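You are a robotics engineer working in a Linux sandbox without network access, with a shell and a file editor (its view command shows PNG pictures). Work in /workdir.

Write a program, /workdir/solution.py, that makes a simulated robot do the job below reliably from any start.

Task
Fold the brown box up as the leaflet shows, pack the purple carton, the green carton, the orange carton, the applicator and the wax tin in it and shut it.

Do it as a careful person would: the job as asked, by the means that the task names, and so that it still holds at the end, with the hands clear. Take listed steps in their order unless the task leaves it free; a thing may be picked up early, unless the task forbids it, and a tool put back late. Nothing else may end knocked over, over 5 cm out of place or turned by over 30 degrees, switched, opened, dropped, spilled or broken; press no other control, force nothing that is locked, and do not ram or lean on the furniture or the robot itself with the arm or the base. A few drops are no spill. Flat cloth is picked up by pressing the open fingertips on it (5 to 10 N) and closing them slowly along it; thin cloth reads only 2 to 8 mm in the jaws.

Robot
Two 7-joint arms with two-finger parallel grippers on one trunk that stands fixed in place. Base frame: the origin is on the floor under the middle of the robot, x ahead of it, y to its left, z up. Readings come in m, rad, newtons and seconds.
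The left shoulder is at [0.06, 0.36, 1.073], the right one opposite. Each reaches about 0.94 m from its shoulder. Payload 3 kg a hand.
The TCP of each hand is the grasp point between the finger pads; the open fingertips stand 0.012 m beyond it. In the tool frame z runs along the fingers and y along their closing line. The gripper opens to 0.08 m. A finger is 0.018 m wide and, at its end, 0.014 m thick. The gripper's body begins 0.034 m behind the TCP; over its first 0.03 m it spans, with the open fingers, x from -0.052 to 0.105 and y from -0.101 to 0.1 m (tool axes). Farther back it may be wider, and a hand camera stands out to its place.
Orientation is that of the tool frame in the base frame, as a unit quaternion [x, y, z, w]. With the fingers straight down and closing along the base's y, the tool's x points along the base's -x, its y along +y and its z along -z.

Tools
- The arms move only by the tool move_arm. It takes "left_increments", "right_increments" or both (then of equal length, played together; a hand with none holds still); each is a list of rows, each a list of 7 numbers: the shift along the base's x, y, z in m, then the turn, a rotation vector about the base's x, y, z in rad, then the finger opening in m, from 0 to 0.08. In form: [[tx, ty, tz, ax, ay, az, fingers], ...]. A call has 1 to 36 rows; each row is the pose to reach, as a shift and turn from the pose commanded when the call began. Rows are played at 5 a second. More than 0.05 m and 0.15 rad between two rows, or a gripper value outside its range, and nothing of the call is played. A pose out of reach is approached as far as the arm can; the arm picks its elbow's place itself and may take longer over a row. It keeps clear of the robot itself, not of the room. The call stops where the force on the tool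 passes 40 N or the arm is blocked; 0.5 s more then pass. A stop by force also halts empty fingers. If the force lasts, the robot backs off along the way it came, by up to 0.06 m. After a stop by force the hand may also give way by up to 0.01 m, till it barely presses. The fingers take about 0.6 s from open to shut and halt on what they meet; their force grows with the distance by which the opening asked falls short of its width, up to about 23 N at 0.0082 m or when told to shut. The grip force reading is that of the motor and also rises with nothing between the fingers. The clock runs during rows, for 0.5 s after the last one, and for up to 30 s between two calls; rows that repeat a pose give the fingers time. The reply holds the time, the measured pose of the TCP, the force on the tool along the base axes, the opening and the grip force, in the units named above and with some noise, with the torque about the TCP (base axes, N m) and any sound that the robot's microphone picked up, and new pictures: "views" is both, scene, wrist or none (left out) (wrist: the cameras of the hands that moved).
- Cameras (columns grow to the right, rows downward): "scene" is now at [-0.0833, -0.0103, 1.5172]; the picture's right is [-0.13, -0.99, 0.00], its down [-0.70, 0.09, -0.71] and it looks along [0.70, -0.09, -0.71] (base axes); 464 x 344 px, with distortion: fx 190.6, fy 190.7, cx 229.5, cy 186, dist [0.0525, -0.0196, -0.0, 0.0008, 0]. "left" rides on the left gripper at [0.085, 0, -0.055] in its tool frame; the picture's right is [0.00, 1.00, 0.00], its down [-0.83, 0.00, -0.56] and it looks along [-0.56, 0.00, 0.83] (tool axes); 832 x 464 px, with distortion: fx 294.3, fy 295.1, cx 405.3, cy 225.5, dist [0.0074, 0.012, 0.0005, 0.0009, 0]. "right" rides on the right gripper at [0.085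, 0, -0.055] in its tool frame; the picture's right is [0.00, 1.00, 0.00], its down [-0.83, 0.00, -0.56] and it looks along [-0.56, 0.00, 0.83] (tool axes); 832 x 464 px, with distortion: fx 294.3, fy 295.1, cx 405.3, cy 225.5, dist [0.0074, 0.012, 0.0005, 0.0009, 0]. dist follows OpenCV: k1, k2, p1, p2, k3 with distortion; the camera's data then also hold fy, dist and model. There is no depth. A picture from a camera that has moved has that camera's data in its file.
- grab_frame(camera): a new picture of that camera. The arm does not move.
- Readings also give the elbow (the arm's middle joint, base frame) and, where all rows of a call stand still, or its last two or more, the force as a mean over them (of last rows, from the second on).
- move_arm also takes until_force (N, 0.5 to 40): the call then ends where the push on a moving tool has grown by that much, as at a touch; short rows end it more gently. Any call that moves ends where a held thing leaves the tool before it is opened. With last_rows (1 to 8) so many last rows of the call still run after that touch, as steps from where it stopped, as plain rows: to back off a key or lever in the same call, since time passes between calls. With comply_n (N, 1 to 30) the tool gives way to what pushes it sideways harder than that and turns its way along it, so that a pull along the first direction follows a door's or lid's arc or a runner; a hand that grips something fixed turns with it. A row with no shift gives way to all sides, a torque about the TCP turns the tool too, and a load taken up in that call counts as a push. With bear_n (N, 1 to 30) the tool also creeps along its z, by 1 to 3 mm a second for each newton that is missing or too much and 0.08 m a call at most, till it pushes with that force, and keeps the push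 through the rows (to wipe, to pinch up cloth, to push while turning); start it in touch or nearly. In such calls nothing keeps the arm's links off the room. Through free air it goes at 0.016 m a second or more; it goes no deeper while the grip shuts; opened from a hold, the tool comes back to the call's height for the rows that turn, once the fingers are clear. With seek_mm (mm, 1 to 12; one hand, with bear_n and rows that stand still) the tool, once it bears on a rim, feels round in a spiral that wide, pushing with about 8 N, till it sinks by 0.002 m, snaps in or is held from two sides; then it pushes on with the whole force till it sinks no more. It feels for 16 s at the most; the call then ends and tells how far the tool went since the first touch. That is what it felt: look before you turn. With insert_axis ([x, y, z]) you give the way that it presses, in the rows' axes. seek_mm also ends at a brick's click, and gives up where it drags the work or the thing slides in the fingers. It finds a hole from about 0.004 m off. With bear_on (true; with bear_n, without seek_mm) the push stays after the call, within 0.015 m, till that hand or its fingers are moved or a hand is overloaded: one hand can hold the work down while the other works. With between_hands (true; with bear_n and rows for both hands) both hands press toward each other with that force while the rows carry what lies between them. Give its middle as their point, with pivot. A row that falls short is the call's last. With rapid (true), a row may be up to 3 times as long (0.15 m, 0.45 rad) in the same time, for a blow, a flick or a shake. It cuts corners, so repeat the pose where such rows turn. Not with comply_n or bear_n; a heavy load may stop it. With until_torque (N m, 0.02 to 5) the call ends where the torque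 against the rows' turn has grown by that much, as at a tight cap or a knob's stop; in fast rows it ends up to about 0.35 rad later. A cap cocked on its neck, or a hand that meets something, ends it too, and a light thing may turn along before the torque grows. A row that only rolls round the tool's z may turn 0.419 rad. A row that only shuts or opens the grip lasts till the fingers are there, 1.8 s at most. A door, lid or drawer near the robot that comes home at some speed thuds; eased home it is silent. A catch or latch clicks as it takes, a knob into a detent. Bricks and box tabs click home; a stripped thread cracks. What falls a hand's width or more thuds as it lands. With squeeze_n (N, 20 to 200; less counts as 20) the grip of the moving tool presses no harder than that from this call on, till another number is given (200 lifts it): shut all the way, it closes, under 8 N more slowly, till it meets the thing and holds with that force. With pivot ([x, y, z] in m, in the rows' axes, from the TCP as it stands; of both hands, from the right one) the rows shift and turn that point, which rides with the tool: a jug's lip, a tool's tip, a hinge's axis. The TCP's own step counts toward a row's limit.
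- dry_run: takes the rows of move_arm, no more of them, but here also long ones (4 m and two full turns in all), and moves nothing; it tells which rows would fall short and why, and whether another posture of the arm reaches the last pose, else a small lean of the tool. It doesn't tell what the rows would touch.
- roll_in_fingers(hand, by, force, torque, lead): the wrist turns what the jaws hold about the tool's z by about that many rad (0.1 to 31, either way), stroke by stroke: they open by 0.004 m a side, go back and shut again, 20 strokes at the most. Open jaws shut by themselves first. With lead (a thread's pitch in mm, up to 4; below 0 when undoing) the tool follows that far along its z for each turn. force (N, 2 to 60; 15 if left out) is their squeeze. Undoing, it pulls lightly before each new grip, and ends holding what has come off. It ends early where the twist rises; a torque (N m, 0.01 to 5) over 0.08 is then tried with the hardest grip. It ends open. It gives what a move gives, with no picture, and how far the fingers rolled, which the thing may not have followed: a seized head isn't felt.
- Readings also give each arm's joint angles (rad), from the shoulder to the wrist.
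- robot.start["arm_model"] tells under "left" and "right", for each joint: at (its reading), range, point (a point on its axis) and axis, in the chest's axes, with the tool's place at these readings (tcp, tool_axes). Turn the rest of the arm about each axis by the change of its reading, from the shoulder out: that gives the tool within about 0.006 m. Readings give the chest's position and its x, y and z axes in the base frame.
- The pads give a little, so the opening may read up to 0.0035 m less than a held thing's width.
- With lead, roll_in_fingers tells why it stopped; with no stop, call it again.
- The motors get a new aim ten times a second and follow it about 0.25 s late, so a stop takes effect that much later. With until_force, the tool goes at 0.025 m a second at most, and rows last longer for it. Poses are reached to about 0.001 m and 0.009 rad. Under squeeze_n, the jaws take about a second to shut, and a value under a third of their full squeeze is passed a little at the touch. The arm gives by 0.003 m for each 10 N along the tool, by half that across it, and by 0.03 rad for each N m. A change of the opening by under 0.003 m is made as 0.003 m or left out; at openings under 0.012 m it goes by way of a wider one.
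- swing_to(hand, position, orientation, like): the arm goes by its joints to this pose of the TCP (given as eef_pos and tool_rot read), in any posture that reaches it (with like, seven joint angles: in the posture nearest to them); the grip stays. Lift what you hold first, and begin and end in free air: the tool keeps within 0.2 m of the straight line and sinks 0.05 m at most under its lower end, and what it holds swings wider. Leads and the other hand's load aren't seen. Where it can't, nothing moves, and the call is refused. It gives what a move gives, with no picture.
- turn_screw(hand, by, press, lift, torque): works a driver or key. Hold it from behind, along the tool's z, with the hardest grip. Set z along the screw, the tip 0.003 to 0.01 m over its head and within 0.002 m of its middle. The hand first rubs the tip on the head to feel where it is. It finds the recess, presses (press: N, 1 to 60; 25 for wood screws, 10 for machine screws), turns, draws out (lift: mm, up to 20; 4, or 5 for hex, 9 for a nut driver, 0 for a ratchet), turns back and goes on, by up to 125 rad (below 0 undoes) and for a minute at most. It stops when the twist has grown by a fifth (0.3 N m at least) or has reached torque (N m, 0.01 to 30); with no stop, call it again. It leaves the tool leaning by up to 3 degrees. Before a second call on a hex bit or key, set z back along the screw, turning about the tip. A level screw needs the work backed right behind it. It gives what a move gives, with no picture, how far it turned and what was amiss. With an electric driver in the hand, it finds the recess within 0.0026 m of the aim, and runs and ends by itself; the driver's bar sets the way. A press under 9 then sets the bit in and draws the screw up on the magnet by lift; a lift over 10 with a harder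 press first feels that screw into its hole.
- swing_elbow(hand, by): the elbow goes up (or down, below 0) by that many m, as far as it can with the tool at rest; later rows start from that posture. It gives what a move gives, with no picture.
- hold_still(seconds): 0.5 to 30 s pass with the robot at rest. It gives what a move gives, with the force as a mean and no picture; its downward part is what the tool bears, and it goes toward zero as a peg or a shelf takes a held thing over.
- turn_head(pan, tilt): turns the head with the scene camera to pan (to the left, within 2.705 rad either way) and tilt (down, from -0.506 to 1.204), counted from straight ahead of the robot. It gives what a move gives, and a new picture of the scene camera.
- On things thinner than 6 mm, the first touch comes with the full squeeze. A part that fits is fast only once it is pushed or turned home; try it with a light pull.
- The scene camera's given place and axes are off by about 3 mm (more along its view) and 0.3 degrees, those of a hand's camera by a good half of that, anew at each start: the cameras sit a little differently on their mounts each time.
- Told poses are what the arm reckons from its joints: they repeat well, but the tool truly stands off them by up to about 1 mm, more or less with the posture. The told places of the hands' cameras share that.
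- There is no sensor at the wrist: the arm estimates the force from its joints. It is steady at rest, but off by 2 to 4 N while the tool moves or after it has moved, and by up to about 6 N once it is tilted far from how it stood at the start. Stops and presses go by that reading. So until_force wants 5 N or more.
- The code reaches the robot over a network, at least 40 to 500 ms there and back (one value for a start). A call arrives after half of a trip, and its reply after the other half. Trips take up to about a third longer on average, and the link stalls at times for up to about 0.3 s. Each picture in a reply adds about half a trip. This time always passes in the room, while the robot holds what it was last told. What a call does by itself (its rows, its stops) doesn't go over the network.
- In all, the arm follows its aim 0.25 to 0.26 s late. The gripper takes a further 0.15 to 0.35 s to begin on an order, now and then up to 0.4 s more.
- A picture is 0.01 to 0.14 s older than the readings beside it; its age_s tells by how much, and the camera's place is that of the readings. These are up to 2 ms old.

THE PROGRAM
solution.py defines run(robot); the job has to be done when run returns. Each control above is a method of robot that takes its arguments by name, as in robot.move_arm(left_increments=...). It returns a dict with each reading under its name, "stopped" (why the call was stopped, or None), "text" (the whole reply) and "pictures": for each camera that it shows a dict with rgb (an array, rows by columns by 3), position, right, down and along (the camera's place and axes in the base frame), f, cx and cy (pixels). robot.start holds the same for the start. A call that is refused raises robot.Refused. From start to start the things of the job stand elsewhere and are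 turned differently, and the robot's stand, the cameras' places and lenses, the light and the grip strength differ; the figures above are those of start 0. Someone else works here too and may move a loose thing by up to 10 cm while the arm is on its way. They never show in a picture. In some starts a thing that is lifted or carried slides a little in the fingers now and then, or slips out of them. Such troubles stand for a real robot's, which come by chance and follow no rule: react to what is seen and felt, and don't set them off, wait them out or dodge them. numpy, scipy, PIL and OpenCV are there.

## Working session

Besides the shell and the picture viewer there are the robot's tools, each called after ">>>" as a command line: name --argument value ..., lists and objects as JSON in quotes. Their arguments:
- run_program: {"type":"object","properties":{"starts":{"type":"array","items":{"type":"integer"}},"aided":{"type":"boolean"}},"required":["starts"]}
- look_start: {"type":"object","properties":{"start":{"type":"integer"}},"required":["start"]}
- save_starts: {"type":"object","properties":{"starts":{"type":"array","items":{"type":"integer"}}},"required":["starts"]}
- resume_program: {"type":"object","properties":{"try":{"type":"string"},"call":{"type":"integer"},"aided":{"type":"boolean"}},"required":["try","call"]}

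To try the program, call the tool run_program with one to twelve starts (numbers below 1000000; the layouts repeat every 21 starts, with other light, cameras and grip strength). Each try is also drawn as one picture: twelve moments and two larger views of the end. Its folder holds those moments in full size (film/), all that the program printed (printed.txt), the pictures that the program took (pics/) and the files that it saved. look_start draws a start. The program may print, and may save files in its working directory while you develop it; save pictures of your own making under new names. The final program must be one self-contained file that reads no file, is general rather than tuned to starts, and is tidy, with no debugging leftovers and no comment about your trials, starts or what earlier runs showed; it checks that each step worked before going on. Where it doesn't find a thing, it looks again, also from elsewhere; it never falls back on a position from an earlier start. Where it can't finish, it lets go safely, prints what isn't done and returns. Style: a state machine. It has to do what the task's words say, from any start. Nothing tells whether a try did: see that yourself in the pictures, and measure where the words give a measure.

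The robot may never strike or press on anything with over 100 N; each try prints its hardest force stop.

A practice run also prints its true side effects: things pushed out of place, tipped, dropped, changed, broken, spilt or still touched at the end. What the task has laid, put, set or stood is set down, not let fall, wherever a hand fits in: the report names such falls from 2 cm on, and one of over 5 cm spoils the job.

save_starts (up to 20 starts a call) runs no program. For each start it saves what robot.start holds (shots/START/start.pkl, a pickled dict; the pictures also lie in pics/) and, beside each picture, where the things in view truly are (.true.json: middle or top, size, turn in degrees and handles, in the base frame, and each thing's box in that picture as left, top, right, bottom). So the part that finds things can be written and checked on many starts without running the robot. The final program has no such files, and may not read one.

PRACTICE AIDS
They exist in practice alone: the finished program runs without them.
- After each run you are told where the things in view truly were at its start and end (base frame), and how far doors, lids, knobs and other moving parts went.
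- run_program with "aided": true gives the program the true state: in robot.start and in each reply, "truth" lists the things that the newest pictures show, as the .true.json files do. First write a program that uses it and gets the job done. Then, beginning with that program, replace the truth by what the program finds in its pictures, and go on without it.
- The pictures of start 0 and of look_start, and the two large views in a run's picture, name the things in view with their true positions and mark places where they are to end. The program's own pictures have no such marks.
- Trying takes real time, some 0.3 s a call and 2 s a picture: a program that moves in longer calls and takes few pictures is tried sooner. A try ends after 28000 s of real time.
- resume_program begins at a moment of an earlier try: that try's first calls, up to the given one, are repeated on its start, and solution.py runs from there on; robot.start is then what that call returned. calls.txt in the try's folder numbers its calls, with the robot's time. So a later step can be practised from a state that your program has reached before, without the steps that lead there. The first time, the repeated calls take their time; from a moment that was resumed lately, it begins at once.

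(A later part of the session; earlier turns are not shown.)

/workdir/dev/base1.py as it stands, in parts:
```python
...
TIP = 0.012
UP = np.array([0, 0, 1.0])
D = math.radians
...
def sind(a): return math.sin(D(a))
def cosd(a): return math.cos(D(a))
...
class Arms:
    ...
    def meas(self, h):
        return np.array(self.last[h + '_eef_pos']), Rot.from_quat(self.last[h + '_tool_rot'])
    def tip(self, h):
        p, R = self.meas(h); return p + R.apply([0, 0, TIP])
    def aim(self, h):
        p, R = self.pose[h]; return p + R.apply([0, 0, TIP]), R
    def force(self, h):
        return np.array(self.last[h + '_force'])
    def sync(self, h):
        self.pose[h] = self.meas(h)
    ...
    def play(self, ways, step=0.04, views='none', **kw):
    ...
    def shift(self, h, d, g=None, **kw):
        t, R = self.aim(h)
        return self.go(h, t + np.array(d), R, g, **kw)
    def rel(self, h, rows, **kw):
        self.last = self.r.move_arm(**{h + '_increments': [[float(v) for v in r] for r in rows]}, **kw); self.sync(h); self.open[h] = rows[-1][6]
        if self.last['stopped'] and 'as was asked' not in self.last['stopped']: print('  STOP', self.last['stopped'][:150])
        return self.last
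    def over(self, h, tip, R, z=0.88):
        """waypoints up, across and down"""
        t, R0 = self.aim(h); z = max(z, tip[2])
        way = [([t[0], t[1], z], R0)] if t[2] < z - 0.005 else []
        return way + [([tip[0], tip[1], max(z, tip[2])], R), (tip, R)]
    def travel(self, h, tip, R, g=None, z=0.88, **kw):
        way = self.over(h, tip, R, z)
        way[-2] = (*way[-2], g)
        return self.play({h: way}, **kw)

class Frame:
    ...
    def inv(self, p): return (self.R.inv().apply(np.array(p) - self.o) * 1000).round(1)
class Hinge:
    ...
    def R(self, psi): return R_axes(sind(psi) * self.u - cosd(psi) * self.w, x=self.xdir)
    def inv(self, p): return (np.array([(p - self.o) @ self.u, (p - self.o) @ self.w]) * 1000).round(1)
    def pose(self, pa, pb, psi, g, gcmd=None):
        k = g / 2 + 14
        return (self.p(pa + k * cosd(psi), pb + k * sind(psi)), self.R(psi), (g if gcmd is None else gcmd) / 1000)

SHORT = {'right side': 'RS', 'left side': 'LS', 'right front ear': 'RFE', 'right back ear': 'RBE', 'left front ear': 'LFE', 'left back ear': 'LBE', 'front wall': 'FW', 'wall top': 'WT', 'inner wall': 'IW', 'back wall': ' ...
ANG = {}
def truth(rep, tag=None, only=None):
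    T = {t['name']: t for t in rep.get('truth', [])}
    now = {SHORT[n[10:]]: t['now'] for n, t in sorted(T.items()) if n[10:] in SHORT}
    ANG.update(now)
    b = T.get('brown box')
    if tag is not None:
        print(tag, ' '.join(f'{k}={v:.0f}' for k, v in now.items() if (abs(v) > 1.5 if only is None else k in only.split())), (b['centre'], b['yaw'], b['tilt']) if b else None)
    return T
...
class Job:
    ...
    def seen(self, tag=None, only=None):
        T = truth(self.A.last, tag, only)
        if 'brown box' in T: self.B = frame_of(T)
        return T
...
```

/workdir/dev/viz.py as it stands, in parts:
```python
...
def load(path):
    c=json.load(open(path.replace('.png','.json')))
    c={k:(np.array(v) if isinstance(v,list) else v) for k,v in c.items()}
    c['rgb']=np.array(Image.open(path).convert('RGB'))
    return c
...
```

```bash
cd /workdir && cat dev/viz.py | head -60; cat dev/kin.py | head -70; python3 - <<'E'
import json,glob,numpy as np
for s in range(20):
    T={}
    for f in glob.glob(f'shots/{s}/pics/*.true.json'):
        for t in json.load(open(f))['things']: T[t['name']]=t
    b=T.get('brown box'); tr=T.get('blue goods tray')
    oth=[(n,t.get('centre')) for n,t in T.items() if not n.startswith('brown') and n not in('blue goods tray','purple carton','green carton','orange carton','applicator','wax tin')]
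    a=np.radians(tr['yaw']); R=np.array([[np.cos(a),-np.sin(a)],[np.sin(a),np.cos(a)]])
    C=np.array([tr['centre'][:2]+R@np.array([i*.065,j*.16]) for i,j in((1,1),(1,-1),(-1,-1),(-1,1))])
    print(s,b['centre'][:2] if b else None,b['yaw'] if b else None,'tray',tr['centre'][:2],tr['yaw'],'ymin pt',C[C[:,1].argmin()].round(3),oth)
E
```

```text
import json, numpy as np, cv2
from PIL import Image
def load(path):
    c=json.load(open(path.replace('.png','.json')))
    c={k:(np.array(v) if isinstance(v,list) else v) for k,v in c.items()}
    c['rgb']=np.array(Image.open(path).convert('RGB'))
    return c
def project(c,P):
    P=np.asarray(P,float)-c['position']
    z=P@c['along']; x=(P@c['right'])/z; y=(P@c['down'])/z
    k1,k2,p1,p2,k3=c.get('dist',np.zeros(5))
    r2=x*x+y*y; s=1+k1*r2+k2*r2*r2+k3*r2**3
    xd=x*s+2*p1*x*y+p2*(r2+2*x*x); yd=y*s+p1*(r2+2*y*y)+2*p2*x*y
    return np.stack([c['f']*xd+c['cx'],c.get('fy',c['f'])*yd+c['cy']],-1)
def ortho(c,o,ex,ey,xr,yr,res):
    xs=np.arange(xr[0],xr[1],res); ys=np.arange(yr[0],yr[1],res)
    X,Y=np.meshgrid(xs,ys)
    P=np.array(o)+X[...,None]*np.array(ex)+Y[...,None]*np.array(ey)
    uv=project(c,P).astype(np.float32)
    return cv2.remap(c['rgb'],uv[...,0],uv[...,1],cv2.INTER_CUBIC)
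import pickle, numpy as np
from scipy.spatial.transform import Rotation as Rot
D=pickle.load(open('/workdir/shots/0/start.pkl','rb'))
M=D['arm_model']; CH=np.array([0,0,1.0731])
def rod(a,t):
    K=np.array([[0,-a[2],a[1]],[a[2],0,-a[0]],[-a[1],a[0],0]]); return np.eye(3)+np.sin(t)*K+(1-np.cos(t))*K@K
class Kin:
    def __init__(s,h):
        m=M[h]; s.q0=np.array(m['at']); s.lim=np.array(m['range']); s.P=np.array(m['point'])+CH
        s.A=np.array(m['axis']); s.A/=np.linalg.norm(s.A,axis=1)[:,None]
        s.tcp=np.array(m['tcp'])+CH; s.R0=Rot.from_matrix(np.array(m['tool_axes']).T).as_matrix()
    def fk(s,q):
        R=np.eye(3); t=np.zeros(3); P=[];A=[]
        for i in range(7):
            P.append(R@s.P[i]+t); A.append(R@s.A[i])
            Ri=rod(s.A[i],q[i]-s.q0[i]); t=R@(s.P[i]-Ri@s.P[i])+t; R=R@Ri
        return R@s.tcp+t,R@s.R0,np.array(P),np.array(A)
    def ik(s,p,R,q=None,it=60):
        q=s.q0.copy() if q is None else q.copy(); Rm=R.as_matrix()
        for k in range(it):
            pp,RR,P,A=s.fk(q)
            e=np.r_[p-pp,0.3*Rot.from_matrix(Rm@RR.T).as_rotvec()]
            if np.linalg.norm(e)<2e-4: break
            J=np.vstack([np.cross(A,pp-P).T,0.3*A.T])
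            dq=J.T@np.linalg.solve(J@J.T+4e-4*np.eye(6),e)
            q=np.clip(q+dq*min(1,0.3/np.abs(dq).max()),s.lim[:,0],s.lim[:,1])
        return q,np.linalg.norm(e)
K={h:Kin(h) for h in ('left','right')}
0 [0.702, -0.223] 176.0 tray [0.757, 0.136] 68.0 ymin pt [0.881 0.016] []
1 [0.668, -0.23] 160.0 tray [0.713, 0.099] -87.0 ymin pt [0.557 0.026] []
2 [0.669, -0.187] 168.0 tray [0.737, 0.162] -107.0 ymin pt [0.871 0.053] []
3 [0.728, -0.317] -173.0 tray [0.756, 0.084] 130.0 ymin pt [ 0.675 -0.069] []
4 [0.723, -0.262] -178.0 tray [0.758, 0.043] -91.0 ymin pt [ 0.917 -0.025] []
5 [0.728, -0.324] 170.0 tray [0.748, 0.02] -76.0 ymin pt [ 0.608 -0.082] []
6 [0.703, -0.117] -164.0 tray [0.728, 0.179] 107.0 ymin pt [0.594 0.07 ] []
7 [0.719, -0.225] -180.0 tray [0.755, 0.174] 58.0 ymin pt [0.856 0.034] []Traceback (most recent call last):
  File "<stdin>", line 8, in <module>
TypeError: 'NoneType' object is not subscriptable
```

```bash
cd /workdir && python3 - <<'E'
import json,glob,numpy as np
for s in range(8,20):
    T={}
    for f in glob.glob(f'shots/{s}/pics/*.true.json'):
        for t in json.load(open(f))['things']: T[t['name']]=t
    b=T.get('brown box'); tr=T.get('blue goods tray')
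    if tr is None: print(s,b and (b['centre'],b['yaw']),[(n,t['centre'][:2],t['yaw']) for n,t in T.items() if n in('purple carton','wax tin')]); continue
    a=np.radians(tr['yaw']); R=np.array([[np.cos(a),-np.sin(a)],[np.sin(a),np.cos(a)]])
    C=np.array([tr['centre'][:2]+R@np.array([i*.065,j*.16]) for i,j in((1,1),(1,-1),(-1,-1),(-1,1))])
    print(s,b['centre'][:2] if b else None,b['yaw'] if b else None,'tray',tr['centre'][:2],tr['yaw'],'ymin pt',C[C[:,1].argmin()].round(3))
E
```

```text
8 ([0.679, -0.132, 0.741], 171.0) [('purple carton', [0.687, 0.262], -98.0), ('wax tin', [0.937, 0.225], -98.0)]
9 [0.683, -0.227] -171.0 tray [0.71, 0.08] -85.0 ymin pt [0.556 0.001]
10 [0.669, -0.189] 159.0 tray [0.808, 0.175] -77.0 ymin pt [0.667 0.076]
11 [0.697, -0.196] 165.0 tray [0.713, 0.187] -102.0 ymin pt [0.856 0.09 ]
12 ([0.678, -0.055, 0.741], -178.0) [('purple carton', [0.589, 0.243], -92.0), ('wax tin', [0.841, 0.233], -92.0)]
13 ([0.676, -0.224, 0.741], -173.0) [('purple carton', [0.589, 0.235], -115.0), ('wax tin', [0.818, 0.127], -115.0)]
14 [0.697, -0.247] 157.0 tray [0.75, 0.131] -85.0 ymin pt [0.596 0.052]
15 [0.701, -0.225] 178.0 tray [0.713, 0.077] -84.0 ymin pt [ 0.561 -0.004]
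16 [0.71, -0.213] 158.0 tray [0.715, 0.106] -82.0 ymin pt [0.566 0.019]
17 [0.667, -0.159] 168.0 tray [0.712, 0.125] -92.0 ymin pt [0.87  0.054]
18 [0.691, -0.232] -175.0 tray [0.703, 0.123] -86.0 ymin pt [0.548 0.047]
19 [0.714, -0.244] -178.0 tray [0.692, 0.164] -55.0 ymin pt [0.598 0.019]
```

```bash
cd /workdir
cat > dev/fold2.py <<'E'

def foot(H, d, psi, g, z=3):
    k = g / 2 + 9
    return H.p(-d + k * cosd(psi), z + k * sind(psi)), H.R(psi)
def rows_from(ref, poses):
    t0, R0 = ref; p0 = t0 - R0.apply([0, 0, TIP])
    return [[*(t - R.apply([0, 0, TIP]) - p0), *(R * R0.inv()).as_rotvec(), g / 1000] for t, R, g in poses]
def dbg(J, h, H, tag, part):
    A = J.A; rep = A.last; T = truth(rep)
    p, R = A.meas(h); psi = math.degrees(math.asin(R.apply([0, 0, 1]) @ H.u)); f = A.force(h)
    mv = round(1000 * (np.array(T['brown box']['centre']) - J.B.o) @ H.u) if 'brown box' in T else None
    g = 1000 * rep[h + '_opening']; t = H.inv(A.tip(h)); k = g / 2 + 9
    print(' ', tag, T.get('brown box ' + {v: k for k, v in SHORT.items()}[part], {}).get('now'), 'mv', mv, 'A %.1f %.1f' % (t[0] - k * cosd(psi), t[1] - k * sind(psi)), 'psi %.1f F %.0f %.0f g %.1f gf %.0f' % (psi, f @ H.u, f[2], g, rep[h + '_gripper_force']))
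def seat(J, H, L, part, h='right', n=18):
    A = J.A; a = 76 - L
    A.travel(h, *H.pose(-a - 14, 10, -3.5, 80))
    A.play({h: [H.pose(-a - 14, 2, -3.5, 80)]}, step=0.001, until_force=5)
    A.shift(h, -H.u * 0.0055 + UP * 0.0005, step=0.002)
    ax = np.cross(H.u, H.w)
    p, R = A.meas(h); e = R.apply([0, 1, 0]); e *= np.sign(e @ H.u)
    A.rel(h, [[0, 0, 0, *(ax * D(t)), 0.08] for t in (1, 2, 2.5, 2.5, 2.5, 2.5, 2.5)], bear_n=n, pivot=[float(v) for v in R.apply([0, 0, TIP]) + e * 0.049])
    dbg(J, h, H, 'seat', part)
def keys(J, H, part, segs, h='right', psi0=0, g0=80):
    """segs: lists of (psi, g expected, g asked)"""
    A = J.A; ref = foot(H, 0, psi0, g0)
    for i, s in enumerate(segs):
        poses = [(*foot(H, 0, p, ge), ga) for p, ge, ga in s]
        A.rel(h, rows_from(ref, poses), views='wrist'); ref = poses[-1][:2]
        dbg(J, h, H, i, part)
        if A.last['stopped']: break
def leave(J, H, h='right'):
    A = J.A; A.sync(h)
    t, R = A.aim(h); e = R.apply([0, 1, 0]); e *= np.sign(e @ H.u); g0 = A.last[h + '_opening']
    A.rel(h, [[0, 0, z, 0, 0, 0, A.open[h]] for z in (0.005, 0.011)])
    t, R = A.aim(h)
    way = [(t + e * (g - g0) / 2, R, g) for g in np.linspace(g0, 0.08, 6)[1:]]
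    A.play({h: way + [(way[-1][0] + UP * 0.03 + H.u * 0.01, R), (way[-1][0] + UP * 0.08, H.R(0))]}, views='wrist'); A.sync(h); J.seen('  rel')
E
cat dev/base1.py dev/fold2.py > solution.py; cat >> solution.py <<'E'
def run(robot):
    J = Job(robot); A = J.A; h = 'right'
    for part, sg in (('RS', 1), ('LS', -1)):
        hinge = lambda: Hinge(J.B, (sg * 101.5, 0, 0), (sg, 0, 0), (0, 1, 0))
        H = hinge(); seat(J, H, 53, part)
        s1 = [(0, 79, 74), (0, 78, 74), (1, 77, 74), (4, 77, 71), (8, 76, 71), (12, 75, 68), (16, 74, 68), (20, 73, 65), (24, 71, 65), (28, 69, 62), (31, 67, 62)]
        s2 = [(31 - i * 0.5, 67 - 3 * i, 62 - 3 * i) for i in range(1, 6)]
        s3 = [(28.5 - i * 0.3, 52 - 3 * i, 47 - 3 * i) for i in range(1, 6)]
        s4 = [(27 - i * 0.3, 37 - 3 * i, 32 - 3 * i) for i in range(1, 6)]
        keys(J, H, part, [s1, s2, s3, s4])
        leave(J, H)
E
```

```text
(no output)
```

>>> run_program --starts '[0]' --aided true

```text
start 0: the program ran to its end; ended at 46 s after 17 calls; force stops 1, the hardest at 40 N; side effects: none; picture: runs/020_start0/film.png
truly, at the start (base frame, m): brown box middle [0.702, -0.223, 0.741], turned 176.0 degrees; purple carton middle [0.873, 0.088, 0.757], turned 68.0 degrees; brown box inside top [0.702, -0.224, 0.743], turned 176.0 degrees; green carton middle [0.813, 0.113, 0.753], turned 68.0 degrees; orange carton middle [0.753, 0.137, 0.754], turned 68.0 degrees; applicator middle [0.699, 0.16, 0.755], turned 68.0 degrees; wax tin middle [0.639, 0.184, 0.754], turned 68.0 degrees; brown box right side middle [0.574, -0.214, 0.741], turned to 0.0 degrees (shut 90.0, open 0.0); brown box right front ear middle [0.583, -0.096, 0.741], turned to -0.0 degrees (shut 90.0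, open 0.0); brown box right back ear middle [0.566, -0.331, 0.741], turned to 0.0 degrees (shut 90.0, open 0.0); brown box front wall middle [0.711, -0.105, 0.741], turned to -0.0 degrees (shut 90.0, open 0.0); brown box back wall middle [0.694, -0.341, 0.741], turned to -0.0 degrees (shut 90.0, open 0.0); blue goods tray middle [0.757, 0.136, 0.744], turned 68.0 degrees; brown box wall top middle [0.713, -0.075, 0.741], turned to -0.0 degrees (shut 90.0, open 0.0); brown box right lid wing middle [0.568, -0.448, 0.741], turned to 0.0 degrees (shut 90.0, open 0.0); brown box inner wall middle [0.715, -0.046, 0.741], turned to -0.0 degrees (shut 90.0, open 0.0)
truly, at the end (base frame, m): brown box middle [0.719, -0.226, 0.741], turned 175.0 degrees; purple carton middle [0.873, 0.088, 0.757], turned 68.0 degrees; brown box inside top [0.719, -0.227, 0.743], turned 175.0 degrees; green carton middle [0.813, 0.113, 0.753], turned 68.0 degrees; orange carton middle [0.753, 0.137, 0.754], turned 68.0 degrees; applicator middle [0.699, 0.16, 0.755], turned 68.0 degrees; wax tin middle [0.639, 0.184, 0.754], turned 68.0 degrees; brown box left side middle [0.847, -0.237, 0.742], turned to 0.2 degrees (shut 90.0, open 0.0); brown box left back ear middle [0.836, -0.354, 0.742], turned to 0.5 degrees (shut 90.0, open 0.0); brown box left front ear middle [0.857, -0.12, 0.742], turned to 0.3 degrees (shut 90.0, open 0.0); brown box back wall middle [0.709, -0.343, 0.742], turned to 0.0 degrees (shut 90.0, open 0.0); box leaflet middle [1.016, -0.321, 0.873], turned -90.0 degrees; brown box front wall middle [0.729, -0.108, 0.742], turned to 0.1 degrees (shut 90.0, open 0.0); brown box wall top middle [0.732, -0.078, 0.742], turned to -0.0 degrees (shut 90.0, open 0.0); brown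 box inner wall middle [0.734, -0.049, 0.742], turned to -0.0 degrees (shut 90.0, open 0.0); brown box left lid wing middle [0.816, -0.47, 0.742], turned to 0.0 degrees (shut 90.0, open 0.0)
truly, parts that move: brown box right side turns from 90 (shut) to 0 (open) degrees: 0 at the start, 0 to 0.3 on the way, 0.3 at the end; brown box right front ear turns from 90 (shut) to 0 (open) degrees: -0 at the start, -0 to -0 on the way, -0 at the end; brown box right back ear turns from 90 (shut) to 0 (open) degrees: 0 at the start, 0 to 0.2 on the way, 0.2 at the end; brown box front wall turns from 90 (shut) to 0 (open) degrees: -0 at the start, -0 to 0.2 on the way, 0.1 at the end; brown box back wall turns from 90 (shut) to 0 (open) degrees: -0 at the start, -0 to 0.1 on the way, 0 at the end; brown box wall top turns from 90 (shut) to 0 (open) degrees: -0 at the start, -0.1 to -0 on the way, -0 at the end; brown box right lid wing turns from 90 (shut) to 0 (open) degrees: 0 at the start, 0 to 0.1 on the way, 0.1 at the end; brown box inner wall turns from 90 (shut) to 0 (open) degrees: -0 at the start, -0 to -0 on the way, -0 at the end
  seat 0.0 mv -3 A -38.8 3.4 psi -1.7 F 4 18 g 79.9 gf 0
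  STOP stopped in row 7 (right hand): the force on the tool passed its limit at 40 N (the readings are from after the stop); the commanded pose is now the me
  0 0.3 mv -22 A -38.3 3.7 psi 4.5 F -1 3 g 70.2 gf 0
  rel  ([0.724, -0.226, 0.741], 175.0, 0)
  far right [ 0.8419 -0.2363  0.88  ] 0.717
  far right [ 0.8419 -0.2363  0.7467] 0.724
  short right 0.023 0.01 stops so far: 1, the hardest at 40 N
  far right [ 0.8419 -0.2363  0.7387] 0.725
  short right 0.0154 0.002 stops so far: 1, the hardest at 40 N
  far right [ 0.8329 -0.2365  0.7541] 0.714
  seat -0.1 mv 2 A -38.0 3.2 psi -0.2 F -4 17 g 79.1 gf 0
  0 0.1 mv 1 A -37.4 4.3 psi 30.5 F 2 16 g 62.9 gf 0
  1 0.1 mv 2 A -36.6 4.2 psi 27.9 F 4 17 g 47.8 gf 0
  2 0.1 mv 3 A -35.4 4.4 psi 27.0 F 3 13 g 32.4 gf 0
  3 0.2 mv 3 A -35.8 4.1 psi 25.2 F 3 14 g 17.5 gf 0
  rel  ([0.719, -0.226, 0.741], 175.0, 0)
```

```bash
cd /workdir && cat runs/020_start0/calls.txt | cut -c1-330; ls runs/020_start0/pics; cat dev/m.py
```

```text
1 4.2 s move_arm
2 6.3 s move_arm
3 7.7 s move_arm
4 9.8 s move_arm
5 16.6 s move_arm
6 18.5 s move_arm
7 21.0 s move_arm
8 24.8 s move_arm
9 28.9 s move_arm
10 30.3 s move_arm
11 32.5 s move_arm
12 35.6 s move_arm
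13 37.6 s move_arm
14 39.5 s move_arm
15 41.4 s move_arm
16 43.4 s move_arm
17 46.2 s move_arm
000_left.json
000_left.png
000_right.json
000_right.png
000_scene.json
000_scene.png
006_right.json
006_right.png
009_right.json
009_right.png
016_right.json
016_right.png
018_right.json
018_right.png
019_right.json
019_right.png
020_right.json
020_right.png
023_right.json
023_right.png
#!/usr/bin/env python3
"""montage: m.py run idx_cam ... (rot 180 for wrist)"""
import sys, glob
from PIL import Image, ImageDraw
run=glob.glob(f'/workdir/runs/{sys.argv[1]}_*')[0]
args=sys.argv[2:]
sc=1.0; cols=2
fs=[]
for a in args:
    if a.startswith('s='): sc=float(a[2:])
    elif a.startswith('c='): cols=int(a[2:])
    else: fs+=sorted(glob.glob(f'{run}/pics/{a}*.png'))
W,H=int(832*sc),int(464*sc)
M=Image.new('RGB',(W*min(cols,len(fs)),H*((len(fs)+cols-1)//cols)))
for i,f in enumerate(fs):
    m=Image.open(f).convert('RGB')
    if 'scene' in f:
        w,h=m.size; m=m.crop((w*0.2,h*0.25,w*0.85,h*0.25+w*0.65*464/832))
    else: m=m.rotate(180)
    m=m.resize((W,H),Image.LANCZOS); ImageDraw.Draw(m).text((4,4),f.split('/')[-1],fill=(255,0,0))
    M.paste(m,((i%cols)*W,(i//cols)*H))
M.save('/workdir/tmp/a.png')
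```

View /workdir/runs/020_start0/film.png

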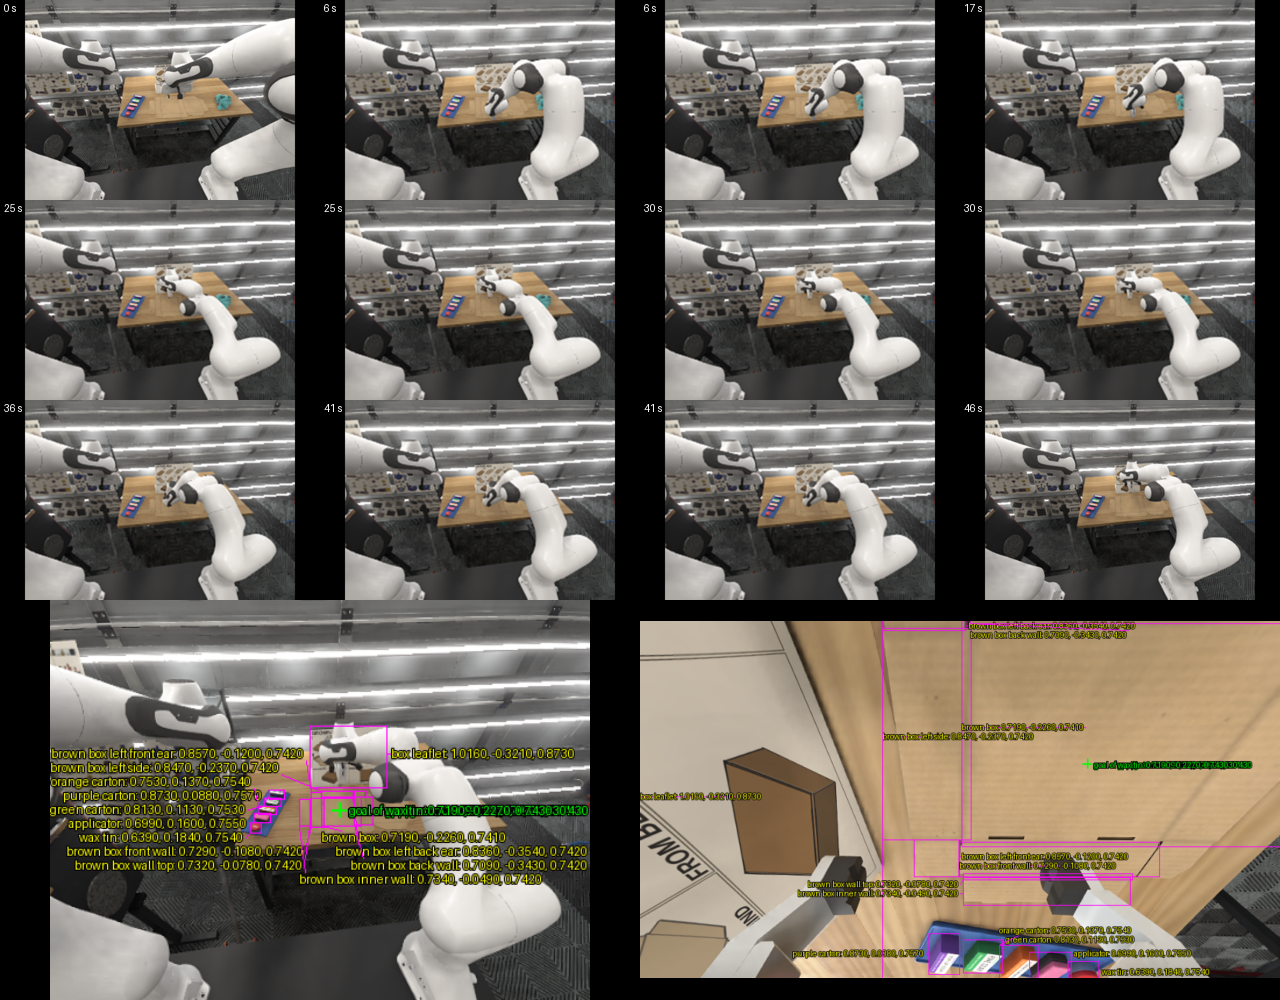

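```bash
cd /workdir && cat dev/base1.py dev/fold2.py > solution.py; cat >> solution.py <<'E'
def run(robot):
    J = Job(robot); A = J.A; h = 'right'
    part, sg = 'RS', 1
    H = Hinge(J.B, (sg * 101.5, 0, 0), (sg, 0, 0), (0, 1, 0))
    s1 = [(0, 79, 74), (0, 78, 74), (1, 77, 74), (4, 77, 71), (8, 76, 71), (12, 75, 68), (16, 74, 68), (20, 73, 65), (24, 71, 65), (28, 69, 62), (31, 67, 62)]
    keys(J, H, part, [[r] for r in s1])
E
```

```text
(no output)
```

>>> resume_program --try "020_start0" --call 4 --aided true

```text
start 0: the program ran to its end; ended at 29 s after 11 calls; force stops 0; side effects: care box is still touched; picture: runs/021_start0/film.png
truly, at the start (base frame, m): brown box middle [0.702, -0.223, 0.741], turned 176.0 degrees; purple carton middle [0.873, 0.088, 0.757], turned 68.0 degrees; brown box inside top [0.702, -0.224, 0.743], turned 176.0 degrees; green carton middle [0.813, 0.113, 0.753], turned 68.0 degrees; orange carton middle [0.753, 0.137, 0.754], turned 68.0 degrees; applicator middle [0.699, 0.16, 0.755], turned 68.0 degrees; wax tin middle [0.639, 0.184, 0.754], turned 68.0 degrees; brown box right side middle [0.574, -0.214, 0.741], turned to 0.0 degrees (shut 90.0, open 0.0); brown box right front ear middle [0.583, -0.096, 0.741], turned to -0.0 degrees (shut 90.0, open 0.0); brown box right back ear middle [0.566, -0.331, 0.741], turned to 0.0 degrees (shut 90.0, open 0.0); brown box front wall middle [0.711, -0.105, 0.741], turned to -0.0 degrees (shut 90.0, open 0.0); brown box back wall middle [0.694, -0.341, 0.741], turned to -0.0 degrees (shut 90.0, open 0.0); blue goods tray middle [0.757, 0.136, 0.744], turned 68.0 degrees; brown box wall top middle [0.713, -0.075, 0.741], turned to -0.0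 degrees (shut 90.0, open 0.0); brown box right lid wing middle [0.568, -0.448, 0.741], turned to 0.0 degrees (shut 90.0, open 0.0); brown box inner wall middle [0.715, -0.046, 0.741], turned to -0.0 degrees (shut 90.0, open 0.0)
truly, at the end (base frame, m): brown box middle [0.71, -0.223, 0.741], turned 175.0 degrees; purple carton middle [0.873, 0.088, 0.757], turned 68.0 degrees; brown box inside top [0.71, -0.225, 0.743], turned 175.0 degrees; green carton middle [0.813, 0.113, 0.753], turned 68.0 degrees; orange carton middle [0.753, 0.137, 0.754], turned 68.0 degrees; applicator middle [0.699, 0.16, 0.755], turned 68.0 degrees; wax tin middle [0.639, 0.184, 0.754], turned 68.0 degrees; brown box right side middle [0.583, -0.213, 0.742], turned to 0.0 degrees (shut 90.0, open 0.0); brown box right back ear middle [0.573, -0.33, 0.742], turned to 0.2 degrees (shut 90.0, open 0.0); brown box right front ear middle [0.592, -0.096, 0.742], turned to 0.0 degrees (shut 90.0, open 0.0); brown box back wall middle [0.701, -0.341, 0.741], turned to 0.0 degrees (shut 90.0, open 0.0); brown box front wall middle [0.72, -0.105, 0.742], turned to 0.3 degrees (shut 90.0, open 0.0); brown box wall top middle [0.722, -0.075, 0.742], turned to -0.0 degrees (shut 90.0, open 0.0); brown box inner wall middle [0.724, -0.046, 0.742], turned to -0.0 degrees (shut 90.0, open 0.0); brown box left side middle [0.838, -0.233, 0.742], turned to 0.0 degrees (shut 90.0, open 0.0); brown box right lid wing middle [0.574, -0.448, 0.742], turned to 0.0 degrees (shut 90.0, open 0.0)
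truly, parts that move: brown box right side turns from 90 (shut) to 0 (open) degrees: 0 at the start, 0 to 10.1 on the way, 0 at the end; brown box right front ear turns from 90 (shut) to 0 (open) degrees: -0 at the start, -0 to -0 on the way, 0 at the end; brown box right back ear turns from 90 (shut) to 0 (open) degrees: 0 at the start, 0 to 0.2 on the way, 0.2 at the end; brown box front wall turns from 90 (shut) to 0 (open) degrees: -0 at the start, -0 to 0.5 on the way, 0.3 at the end; brown box back wall turns from 90 (shut) to 0 (open) degrees: -0 at the start, -0 to 0.1 on the way, 0 at the end; brown box wall top turns from 90 (shut) to 0 (open) degrees: -0 at the start, -0 to -0 on the way, -0 at the end; brown box right lid wing turns from 90 (shut) to 0 (open) degrees: 0 at the start, 0 to 0 on the way, 0 at the end; brown box inner wall turns from 90 (shut) to 0 (open) degrees: -0 at the start, -0 to -0 on the way, -0 at the end
  0 0.2 mv 0 A -35.2 3.3 psi -1.7 F 7 18 g 78.6 gf 12
  1 0.2 mv 0 A -35.2 3.3 psi -1.7 F 7 18 g 78.6 gf 12
  2 0.8 mv -2 A -35.7 3.3 psi -1.3 F 5 15 g 77.2 gf 8
  3 5.2 mv -6 A -35.5 2.9 psi 1.8 F 2 15 g 73.4 gf 6
  4 10.1 mv -6 A -35.9 2.6 psi 5.2 F 5 15 g 72.9 gf 4
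  5 0.0 mv -6 A -35.3 3.1 psi 9.5 F -1 12 g 67.8 gf 0
  6 0.0 mv -6 A -35.5 3.2 psi 13.7 F -1 15 g 67.5 gf 0
  7 0.0 mv -5 A -34.7 3.8 psi 17.8 F -2 12 g 64.0 gf 0
  8 0.0 mv -5 A -34.9 3.8 psi 22.0 F 0 15 g 63.2 gf 0
  9 0.0 mv -5 A -35.1 4.0 psi 25.9 F 3 17 g 62.4 gf 0
  10 0.0 mv -5 A -35.1 4.3 psi 29.0 F 2 18 g 62.1 gf 0
```

```bash
cd /workdir && python3 - <<'E'
s=open('dev/fold2.py').read()
s=s.replace("poses = [(*foot(H, 0, p, ge), ga) for p, ge, ga in s]","poses = [(*foot(H, r[3] if len(r) > 3 else 0, r[0], r[1], 3 - (r[4] if len(r) > 4 else 0)), r[2]) for r in s]")
open('dev/fold2.py','w').write(s)
E
cat dev/base1.py dev/fold2.py > solution.py; cat >> solution.py <<'E'
def run(robot):
    J = Job(robot); A = J.A; h = 'right'
    part, sg = 'RS', 1
    H = Hinge(J.B, (sg * 101.5, 0, 0), (sg, 0, 0), (0, 1, 0))
    psi = [0, 0, 1, 2.5, 4, 5.5, 7, 8.5, 10, 12, 14, 16, 18, 20, 22, 24, 26, 28, 30]
    s1 = []
    for i, p in enumerate(psi):
        ga = 74 - 3 * (i // 3)
        s1.append((p, 79 - i, ga, min(i, 12) * 0.5, min(i, 4) * 0.9))
    keys(J, H, part, [s1[:9], s1[9:]])
E
```

```text
(no output)
```

>>> resume_program --try "020_start0" --call 4 --aided true

```text
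start 0: the program ran to its end; ended at 21 s after 2 calls; force stops 0; side effects: care box is still touched; picture: runs/022_start0/film.png
truly, at the start (base frame, m): brown box middle [0.702, -0.223, 0.741], turned 176.0 degrees; purple carton middle [0.873, 0.088, 0.757], turned 68.0 degrees; brown box inside top [0.702, -0.224, 0.743], turned 176.0 degrees; green carton middle [0.813, 0.113, 0.753], turned 68.0 degrees; orange carton middle [0.753, 0.137, 0.754], turned 68.0 degrees; applicator middle [0.699, 0.16, 0.755], turned 68.0 degrees; wax tin middle [0.639, 0.184, 0.754], turned 68.0 degrees; brown box right side middle [0.574, -0.214, 0.741], turned to 0.0 degrees (shut 90.0, open 0.0); brown box right front ear middle [0.583, -0.096, 0.741], turned to -0.0 degrees (shut 90.0, open 0.0); brown box right back ear middle [0.566, -0.331, 0.741], turned to 0.0 degrees (shut 90.0, open 0.0); brown box front wall middle [0.711, -0.105, 0.741], turned to -0.0 degrees (shut 90.0, open 0.0); brown box back wall middle [0.694, -0.341, 0.741], turned to -0.0 degrees (shut 90.0, open 0.0); blue goods tray middle [0.757, 0.136, 0.744], turned 68.0 degrees; brown box wall top middle [0.713, -0.075, 0.741], turned to -0.0 degrees (shut 90.0, open 0.0); brown box right lid wing middle [0.568, -0.448, 0.741], turned to 0.0 degrees (shut 90.0, open 0.0); brown box inner wall middle [0.715, -0.046, 0.741], turned to -0.0 degrees (shut 90.0, open 0.0)
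truly, at the end (base frame, m): brown box middle [0.725, -0.224, 0.741], turned 175.0 degrees; purple carton middle [0.873, 0.088, 0.757], turned 68.0 degrees; brown box inside top [0.724, -0.225, 0.743], turned 175.0 degrees; green carton middle [0.813, 0.113, 0.753], turned 68.0 degrees; orange carton middle [0.753, 0.137, 0.754], turned 68.0 degrees; applicator middle [0.699, 0.16, 0.755], turned 68.0 degrees; wax tin middle [0.639, 0.184, 0.754], turned 68.0 degrees; brown box right side middle [0.597, -0.213, 0.742], turned to 0.3 degrees (shut 90.0, open 0.0); brown box right back ear middle [0.588, -0.331, 0.742], turned to 0.2 degrees (shut 90.0, open 0.0); brown box right front ear middle [0.606, -0.096, 0.742], turned to 0.0 degrees (shut 90.0, open 0.0); brown box back wall middle [0.715, -0.342, 0.741], turned to 0.1 degrees (shut 90.0, open 0.0); brown box front wall middle [0.734, -0.106, 0.742], turned to 0.1 degrees (shut 90.0, open 0.0); brown box wall top middle [0.736, -0.076, 0.742], turned to -0.0 degrees (shut 90.0, open 0.0); brown box inner wall middle [0.739, -0.047, 0.742], turned to -0.0 degrees (shut 90.0, open 0.0); brown box left side middle [0.852, -0.234, 0.742], turned to 0.0 degrees (shut 90.0, open 0.0); brown box right lid wing middle [0.588, -0.448, 0.742], turned to 0.1 degrees (shut 90.0, open 0.0)
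truly, parts that move: brown box right side turns from 90 (shut) to 0 (open) degrees: 0 at the start, 0 to 0.3 on the way, 0.3 at the end; brown box right front ear turns from 90 (shut) to 0 (open) degrees: -0 at the start, -0 to -0 on the way, 0 at the end; brown box right back ear turns from 90 (shut) to 0 (open) degrees: 0 at the start, 0 to 0.2 on the way, 0.2 at the end; brown box front wall turns from 90 (shut) to 0 (open) degrees: -0 at the start, -0 to 0.3 on the way, 0.1 at the end; brown box back wall turns from 90 (shut) to 0 (open) degrees: -0 at the start, -0 to 0.1 on the way, 0.1 at the end; brown box wall top turns from 90 (shut) to 0 (open) degrees: -0 at the start, -0 to -0 on the way, -0 at the end; brown box right lid wing turns from 90 (shut) to 0 (open) degrees: 0 at the start, 0 to 0.1 on the way, 0.1 at the end; brown box inner wall turns from 90 (shut) to 0 (open) degrees: -0 at the start, -0 to -0 on the way, -0 at the end
  0 0.3 mv -16 A -38.5 2.3 psi 7.4 F 7 20 g 65.9 gf 0
  1 0.3 mv -20 A -41.8 3.6 psi 27.7 F 3 21 g 53.2 gf 0
```

```bash
cd /workdir
python3 - <<'E'
s=open('dev/fold2.py').read()
a=s.index('def seat'); b=s.index('def keys')
s=s[:a]+'''def seat(J, H, L, part, h='right', n=22, g=66):
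    A = J.A; a = g - 4 - L; psi = -math.degrees(4.9 / g)
    A.travel(h, *H.pose(-a - 14, 10, psi, g))
    A.play({h: [H.pose(-a - 14, 2, psi, g)]}, step=0.001, until_force=5)
    A.shift(h, -H.u * 0.0055 + UP * 0.0005, step=0.002)
    ax = np.cross(H.u, H.w)
    p, R = A.meas(h); e = R.apply([0, 1, 0]); e *= np.sign(e @ H.u)
    A.rel(h, [[0, 0, 0, *(ax * D(t * psi / -3.5)), g / 1000] for t in (1, 2, 2.5, 2.5, 2.5, 2.5, 2.5)], bear_n=n, pivot=[float(v) for v in R.apply([0, 0, TIP]) + e * (g / 2 + 9) / 1000])
    dbg(J, h, H, 'seat', part)
def lift1(J, H, L, part, h='right', g=66, sq=5, rate=2.5, n=22):
    seat(J, H, L, part, h, n, g)
    s1 = [(0, g - 1, g - sq)] * 3 + [(p, g - 1 - min(3, p / 8), g - sq) for p in np.arange(rate / 2, 32, rate)]
    keys(J, H, part, [s1], h, 0, g)
    leave(J, H, h)
'''+s[b:]
open('dev/fold2.py','w').write(s)
E
cat dev/base1.py dev/fold2.py > solution.py; cat >> solution.py <<'E'
def run(robot):
    J = Job(robot); A = J.A; h = 'right'
    lift1(J, Hinge(J.B, (101.5, 0, 0), (1, 0, 0), (0, 1, 0)), 53, 'RS')
    lift1(J, Hinge(J.B, (97, 235, 0), (1, 0, 0), (0, 1, 0)), 45, 'RW', g=60)
    lift1(J, Hinge(J.B, (0, 317, 0), (0, 1, 0), (1, 0, 0)), 45, 'FL', g=60)
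    lift1(J, Hinge(J.B, (-97, 235, 0), (-1, 0, 0), (0, 1, 0)), 45, 'LW', g=60)
    lift1(J, Hinge(J.B, (0, -150.5, 0), (0, -1, 0), (1, 0, 0)), 52.5, 'IW')
E
```

```text
(no output)
```

>>> run_program --starts '[0]' --aided true

```text
start 0: the program ran to its end; ended at 100 s after 35 calls; force stops 0; side effects: none; picture: runs/023_start0/film.png
truly, at the start (base frame, m): brown box middle [0.702, -0.223, 0.741], turned 176.0 degrees; purple carton middle [0.873, 0.088, 0.757], turned 68.0 degrees; brown box inside top [0.702, -0.224, 0.743], turned 176.0 degrees; green carton middle [0.813, 0.113, 0.753], turned 68.0 degrees; orange carton middle [0.753, 0.137, 0.754], turned 68.0 degrees; applicator middle [0.699, 0.16, 0.755], turned 68.0 degrees; wax tin middle [0.639, 0.184, 0.754], turned 68.0 degrees; brown box right side middle [0.574, -0.214, 0.741], turned to 0.0 degrees (shut 90.0, open 0.0); brown box right front ear middle [0.583, -0.096, 0.741], turned to -0.0 degrees (shut 90.0, open 0.0); brown box right back ear middle [0.566, -0.331, 0.741], turned to 0.0 degrees (shut 90.0, open 0.0); brown box front wall middle [0.711, -0.105, 0.741], turned to -0.0 degrees (shut 90.0, open 0.0); brown box back wall middle [0.694, -0.341, 0.741], turned to -0.0 degrees (shut 90.0, open 0.0); blue goods tray middle [0.757, 0.136, 0.744], turned 68.0 degrees; brown box wall top middle [0.713, -0.075, 0.741], turned to -0.0 degrees (shut 90.0, open 0.0); brown box right lid wing middle [0.568, -0.448, 0.741], turned to 0.0 degrees (shut 90.0, open 0.0); brown box inner wall middle [0.715, -0.046, 0.741], turned to -0.0 degrees (shut 90.0, open 0.0)
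truly, at the end (base frame, m): brown box middle [0.709, -0.223, 0.742], turned 176.0 degrees; purple carton middle [0.873, 0.088, 0.757], turned 68.0 degrees; brown box inside top [0.709, -0.224, 0.743], turned 176.0 degrees; green carton middle [0.813, 0.113, 0.753], turned 68.0 degrees; orange carton middle [0.753, 0.137, 0.754], turned 68.0 degrees; applicator middle [0.699, 0.16, 0.755], turned 68.0 degrees; wax tin middle [0.639, 0.184, 0.754], turned 68.0 degrees; brown box inner wall middle [0.722, -0.046, 0.742], turned to -1.3 degrees (shut 90.0, open 0.0); brown box wall top middle [0.72, -0.075, 0.742], turned to 1.4 degrees (shut 90.0, open 0.0); brown box front wall middle [0.718, -0.105, 0.742], turned to -0.0 degrees (shut 90.0, open 0.0); brown box right front ear middle [0.59, -0.096, 0.745], turned to -0.0 degrees (shut 90.0, open 0.0); brown box left front ear middle [0.845, -0.115, 0.742], turned to 0.1 degrees (shut 90.0, open 0.0); blue goods tray middle [0.757, 0.136, 0.744], turned 68.0 degrees; brown box right side middle [0.581, -0.213, 0.745], turned to 7.4 degrees (shut 90.0, open 0.0); brown box left side middle [0.837, -0.232, 0.742], turned to 0.2 degrees (shut 90.0, open 0.0); brown box back wall middle [0.7, -0.341, 0.742], turned to 0.0 degrees (shut 90.0, open 0.0)
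truly, parts that move: brown box right side turns from 90 (shut) to 0 (open) degrees: 0 at the start, 0 to 7.4 on the way, 7.4 at the end; brown box right front ear turns from 90 (shut) to 0 (open) degrees: -0 at the start, -0 to -0 on the way, -0 at the end; brown box right back ear turns from 90 (shut) to 0 (open) degrees: 0 at the start, 0 to 0.1 on the way, 0.1 at the end; brown box front wall turns from 90 (shut) to 0 (open) degrees: -0 at the start, -0.1 to 0.2 on the way, -0 at the end; brown box back wall turns from 90 (shut) to 0 (open) degrees: -0 at the start, -0.1 to 0.1 on the way, 0 at the end; brown box wall top turns from 90 (shut) to 0 (open) degrees: -0 at the start, -0 to 1.4 on the way, 1.4 at the end; brown box right lid wing turns from 90 (shut) to 0 (open) degrees: 0 at the start, 0 to 8.5 on the way, 8.5 at the end; brown box inner wall turns from 90 (shut) to 0 (open) degrees: -0 at the start, -1.3 to -0 on the way, -1.3 at the end
  seat 0.0 mv -3 A -25.5 3.2 psi -1.9 F 7 23 g 66.4 gf 1
  0 7.3 mv -6 A -27.6 3.4 psi 28.5 F 2 21 g 58.9 gf 0
  rel RS=7 ([0.707, -0.223, 0.741], 176.0, 0)
  seat 0.0 mv -2 A -27.7 3.3 psi -2.0 F 6 22 g 60.8 gf 2
  0 8.4 mv -4 A -30.0 3.8 psi 28.4 F 0 21 g 53.2 gf 0
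  rel RW=8 RS=7 ([0.71, -0.223, 0.742], 176.0, 0)
  seat 0.1 mv -2 A -25.0 3.2 psi -2.0 F -0 21 g 59.7 gf 0
  0 7.1 mv -2 A -24.9 3.4 psi 28.8 F 1 22 g 52.4 gf 0
  rel FL=7 RW=8 ([0.71, -0.219, 0.742], 176.0, 0)
  seat 0.2 mv 0 A -23.7 3.1 psi -1.7 F -2 23 g 60.2 gf 0
  0 0.2 mv 0 A -24.1 3.7 psi 29.5 F -4 20 g 53.2 gf 0
  rel FL=7 RW=8 ([0.709, -0.219, 0.742], 176.0, 0)
  seat 0.0 mv -1 A -23.2 3.1 psi -1.8 F -3 21 g 65.9 gf 1
  0 -1.3 mv -1 A -22.3 3.5 psi 29.0 F 1 23 g 58.3 gf 0
  rel RS=7 ([0.709, -0.223, 0.742], 176.0, 0)
```

```bash
cd /workdir
cat >> dev/fold2.py <<'E'
def edge_en(L, d, th, psi):
    a = d + L * cosd(th) + 1.5 * sind(th); b = L * sind(th) - 1.5 * cosd(th) - 1.5
    return a * cosd(psi) + b * sind(psi), -a * sind(psi) + b * cosd(psi)
def jaw(L, d, th, psi):
    if th < 90 + psi: return edge_en(L, d, th, psi)[0] - 9
    return (d * sind(th) + 1.5 + 1.5 * cosd(th)) / sind(th - psi) - 9
def max_roll(g):
    w = 103 - g / 2 - 9
    return math.degrees(math.acos(4 / math.hypot(46, w)) - math.atan2(w, 46))
def lift2(J, H, L, s, top, part, h='right', n=24, split=1):
    A = J.A
    for psi0 in range(0, 26):
        d = 89 / cosd(psi0) - (L * cosd(s) + 1.5 * sind(s)) - (L * sind(s) - 3) * math.tan(D(psi0))
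        n0 = edge_en(L, d, s, psi0)[1]
        if n0 < 22: break
    t, R = foot(H, d - 4, psi0, 80, 5)
    back = -R.apply([0, 0, 1])
    A.play({h: A.over(h, t + back * 0.035, R) + [(t + back * 0.006, R, 0.08)]})
    A.play({h: [(t, R), foot(H, d + 2, psi0, 80, 5), foot(H, d + 2, psi0, 80, 3.5)]}, step=0.002)
    A.rel(h, [[0, 0, 0, 0, 0, 0, 0.08]] * 7, bear_n=n)
    dbg(J, h, H, f'seat d={d:.0f} n={n0:.0f}', part)
    rows = [(psi0, 79, 75)] * 3; ga = 75; th = s; psi = psi0; g = 80
    while psi + 2.5 < max_roll(g) - 1 and th < top:
        psi += 2.5
        while edge_en(L, d, th, psi)[1] < n0 and th < 90 + psi: th += 0.25
        g = jaw(L, d, th, psi)
        if g - 4 <= ga - 3: ga = g - 4
        rows.append((psi, g - 1, ga))
    print('   rolled to', th, psi, round(g)); k = len(rows)
    if th - psi > 32:
        while th < top:
            g -= 3.05; psi = min(psi, max_roll(g - 2))
            while jaw(L, d, th, psi) > g and th < top: th += 0.25
            rows.append((psi, g - 1, g - 4))
            if g < 14: break
    segs = [rows] if split == 1 or k == len(rows) else [rows[:k]] + [[rows[i] for i in ix] for ix in np.array_split(np.arange(k, len(rows)), split - 1)]
    keys(J, H, part, segs, h, psi0, 80)
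    leave(J, H, h)
E
cat dev/base1.py dev/fold2.py > solution.py; cat >> solution.py <<'E'
def run(robot):
    J = Job(robot); A = J.A; h = 'right'
    hinge = lambda: Hinge(J.B, (101.5, 0, 0), (1, 0, 0), (0, 1, 0))
    for i in range(3):
        lift2(J, hinge(), 53, ANG['RS'], 150, 'RS', split=4)
E
sed -n 1,9p runs/023_start0/calls.txt
```

```text
1 4.1 s move_arm
2 5.9 s move_arm
3 7.2 s move_arm
4 9.4 s move_arm
5 18.2 s move_arm
6 19.5 s move_arm
7 22.3 s move_arm
8 25.4 s move_arm
9 27.2 s move_arm
```

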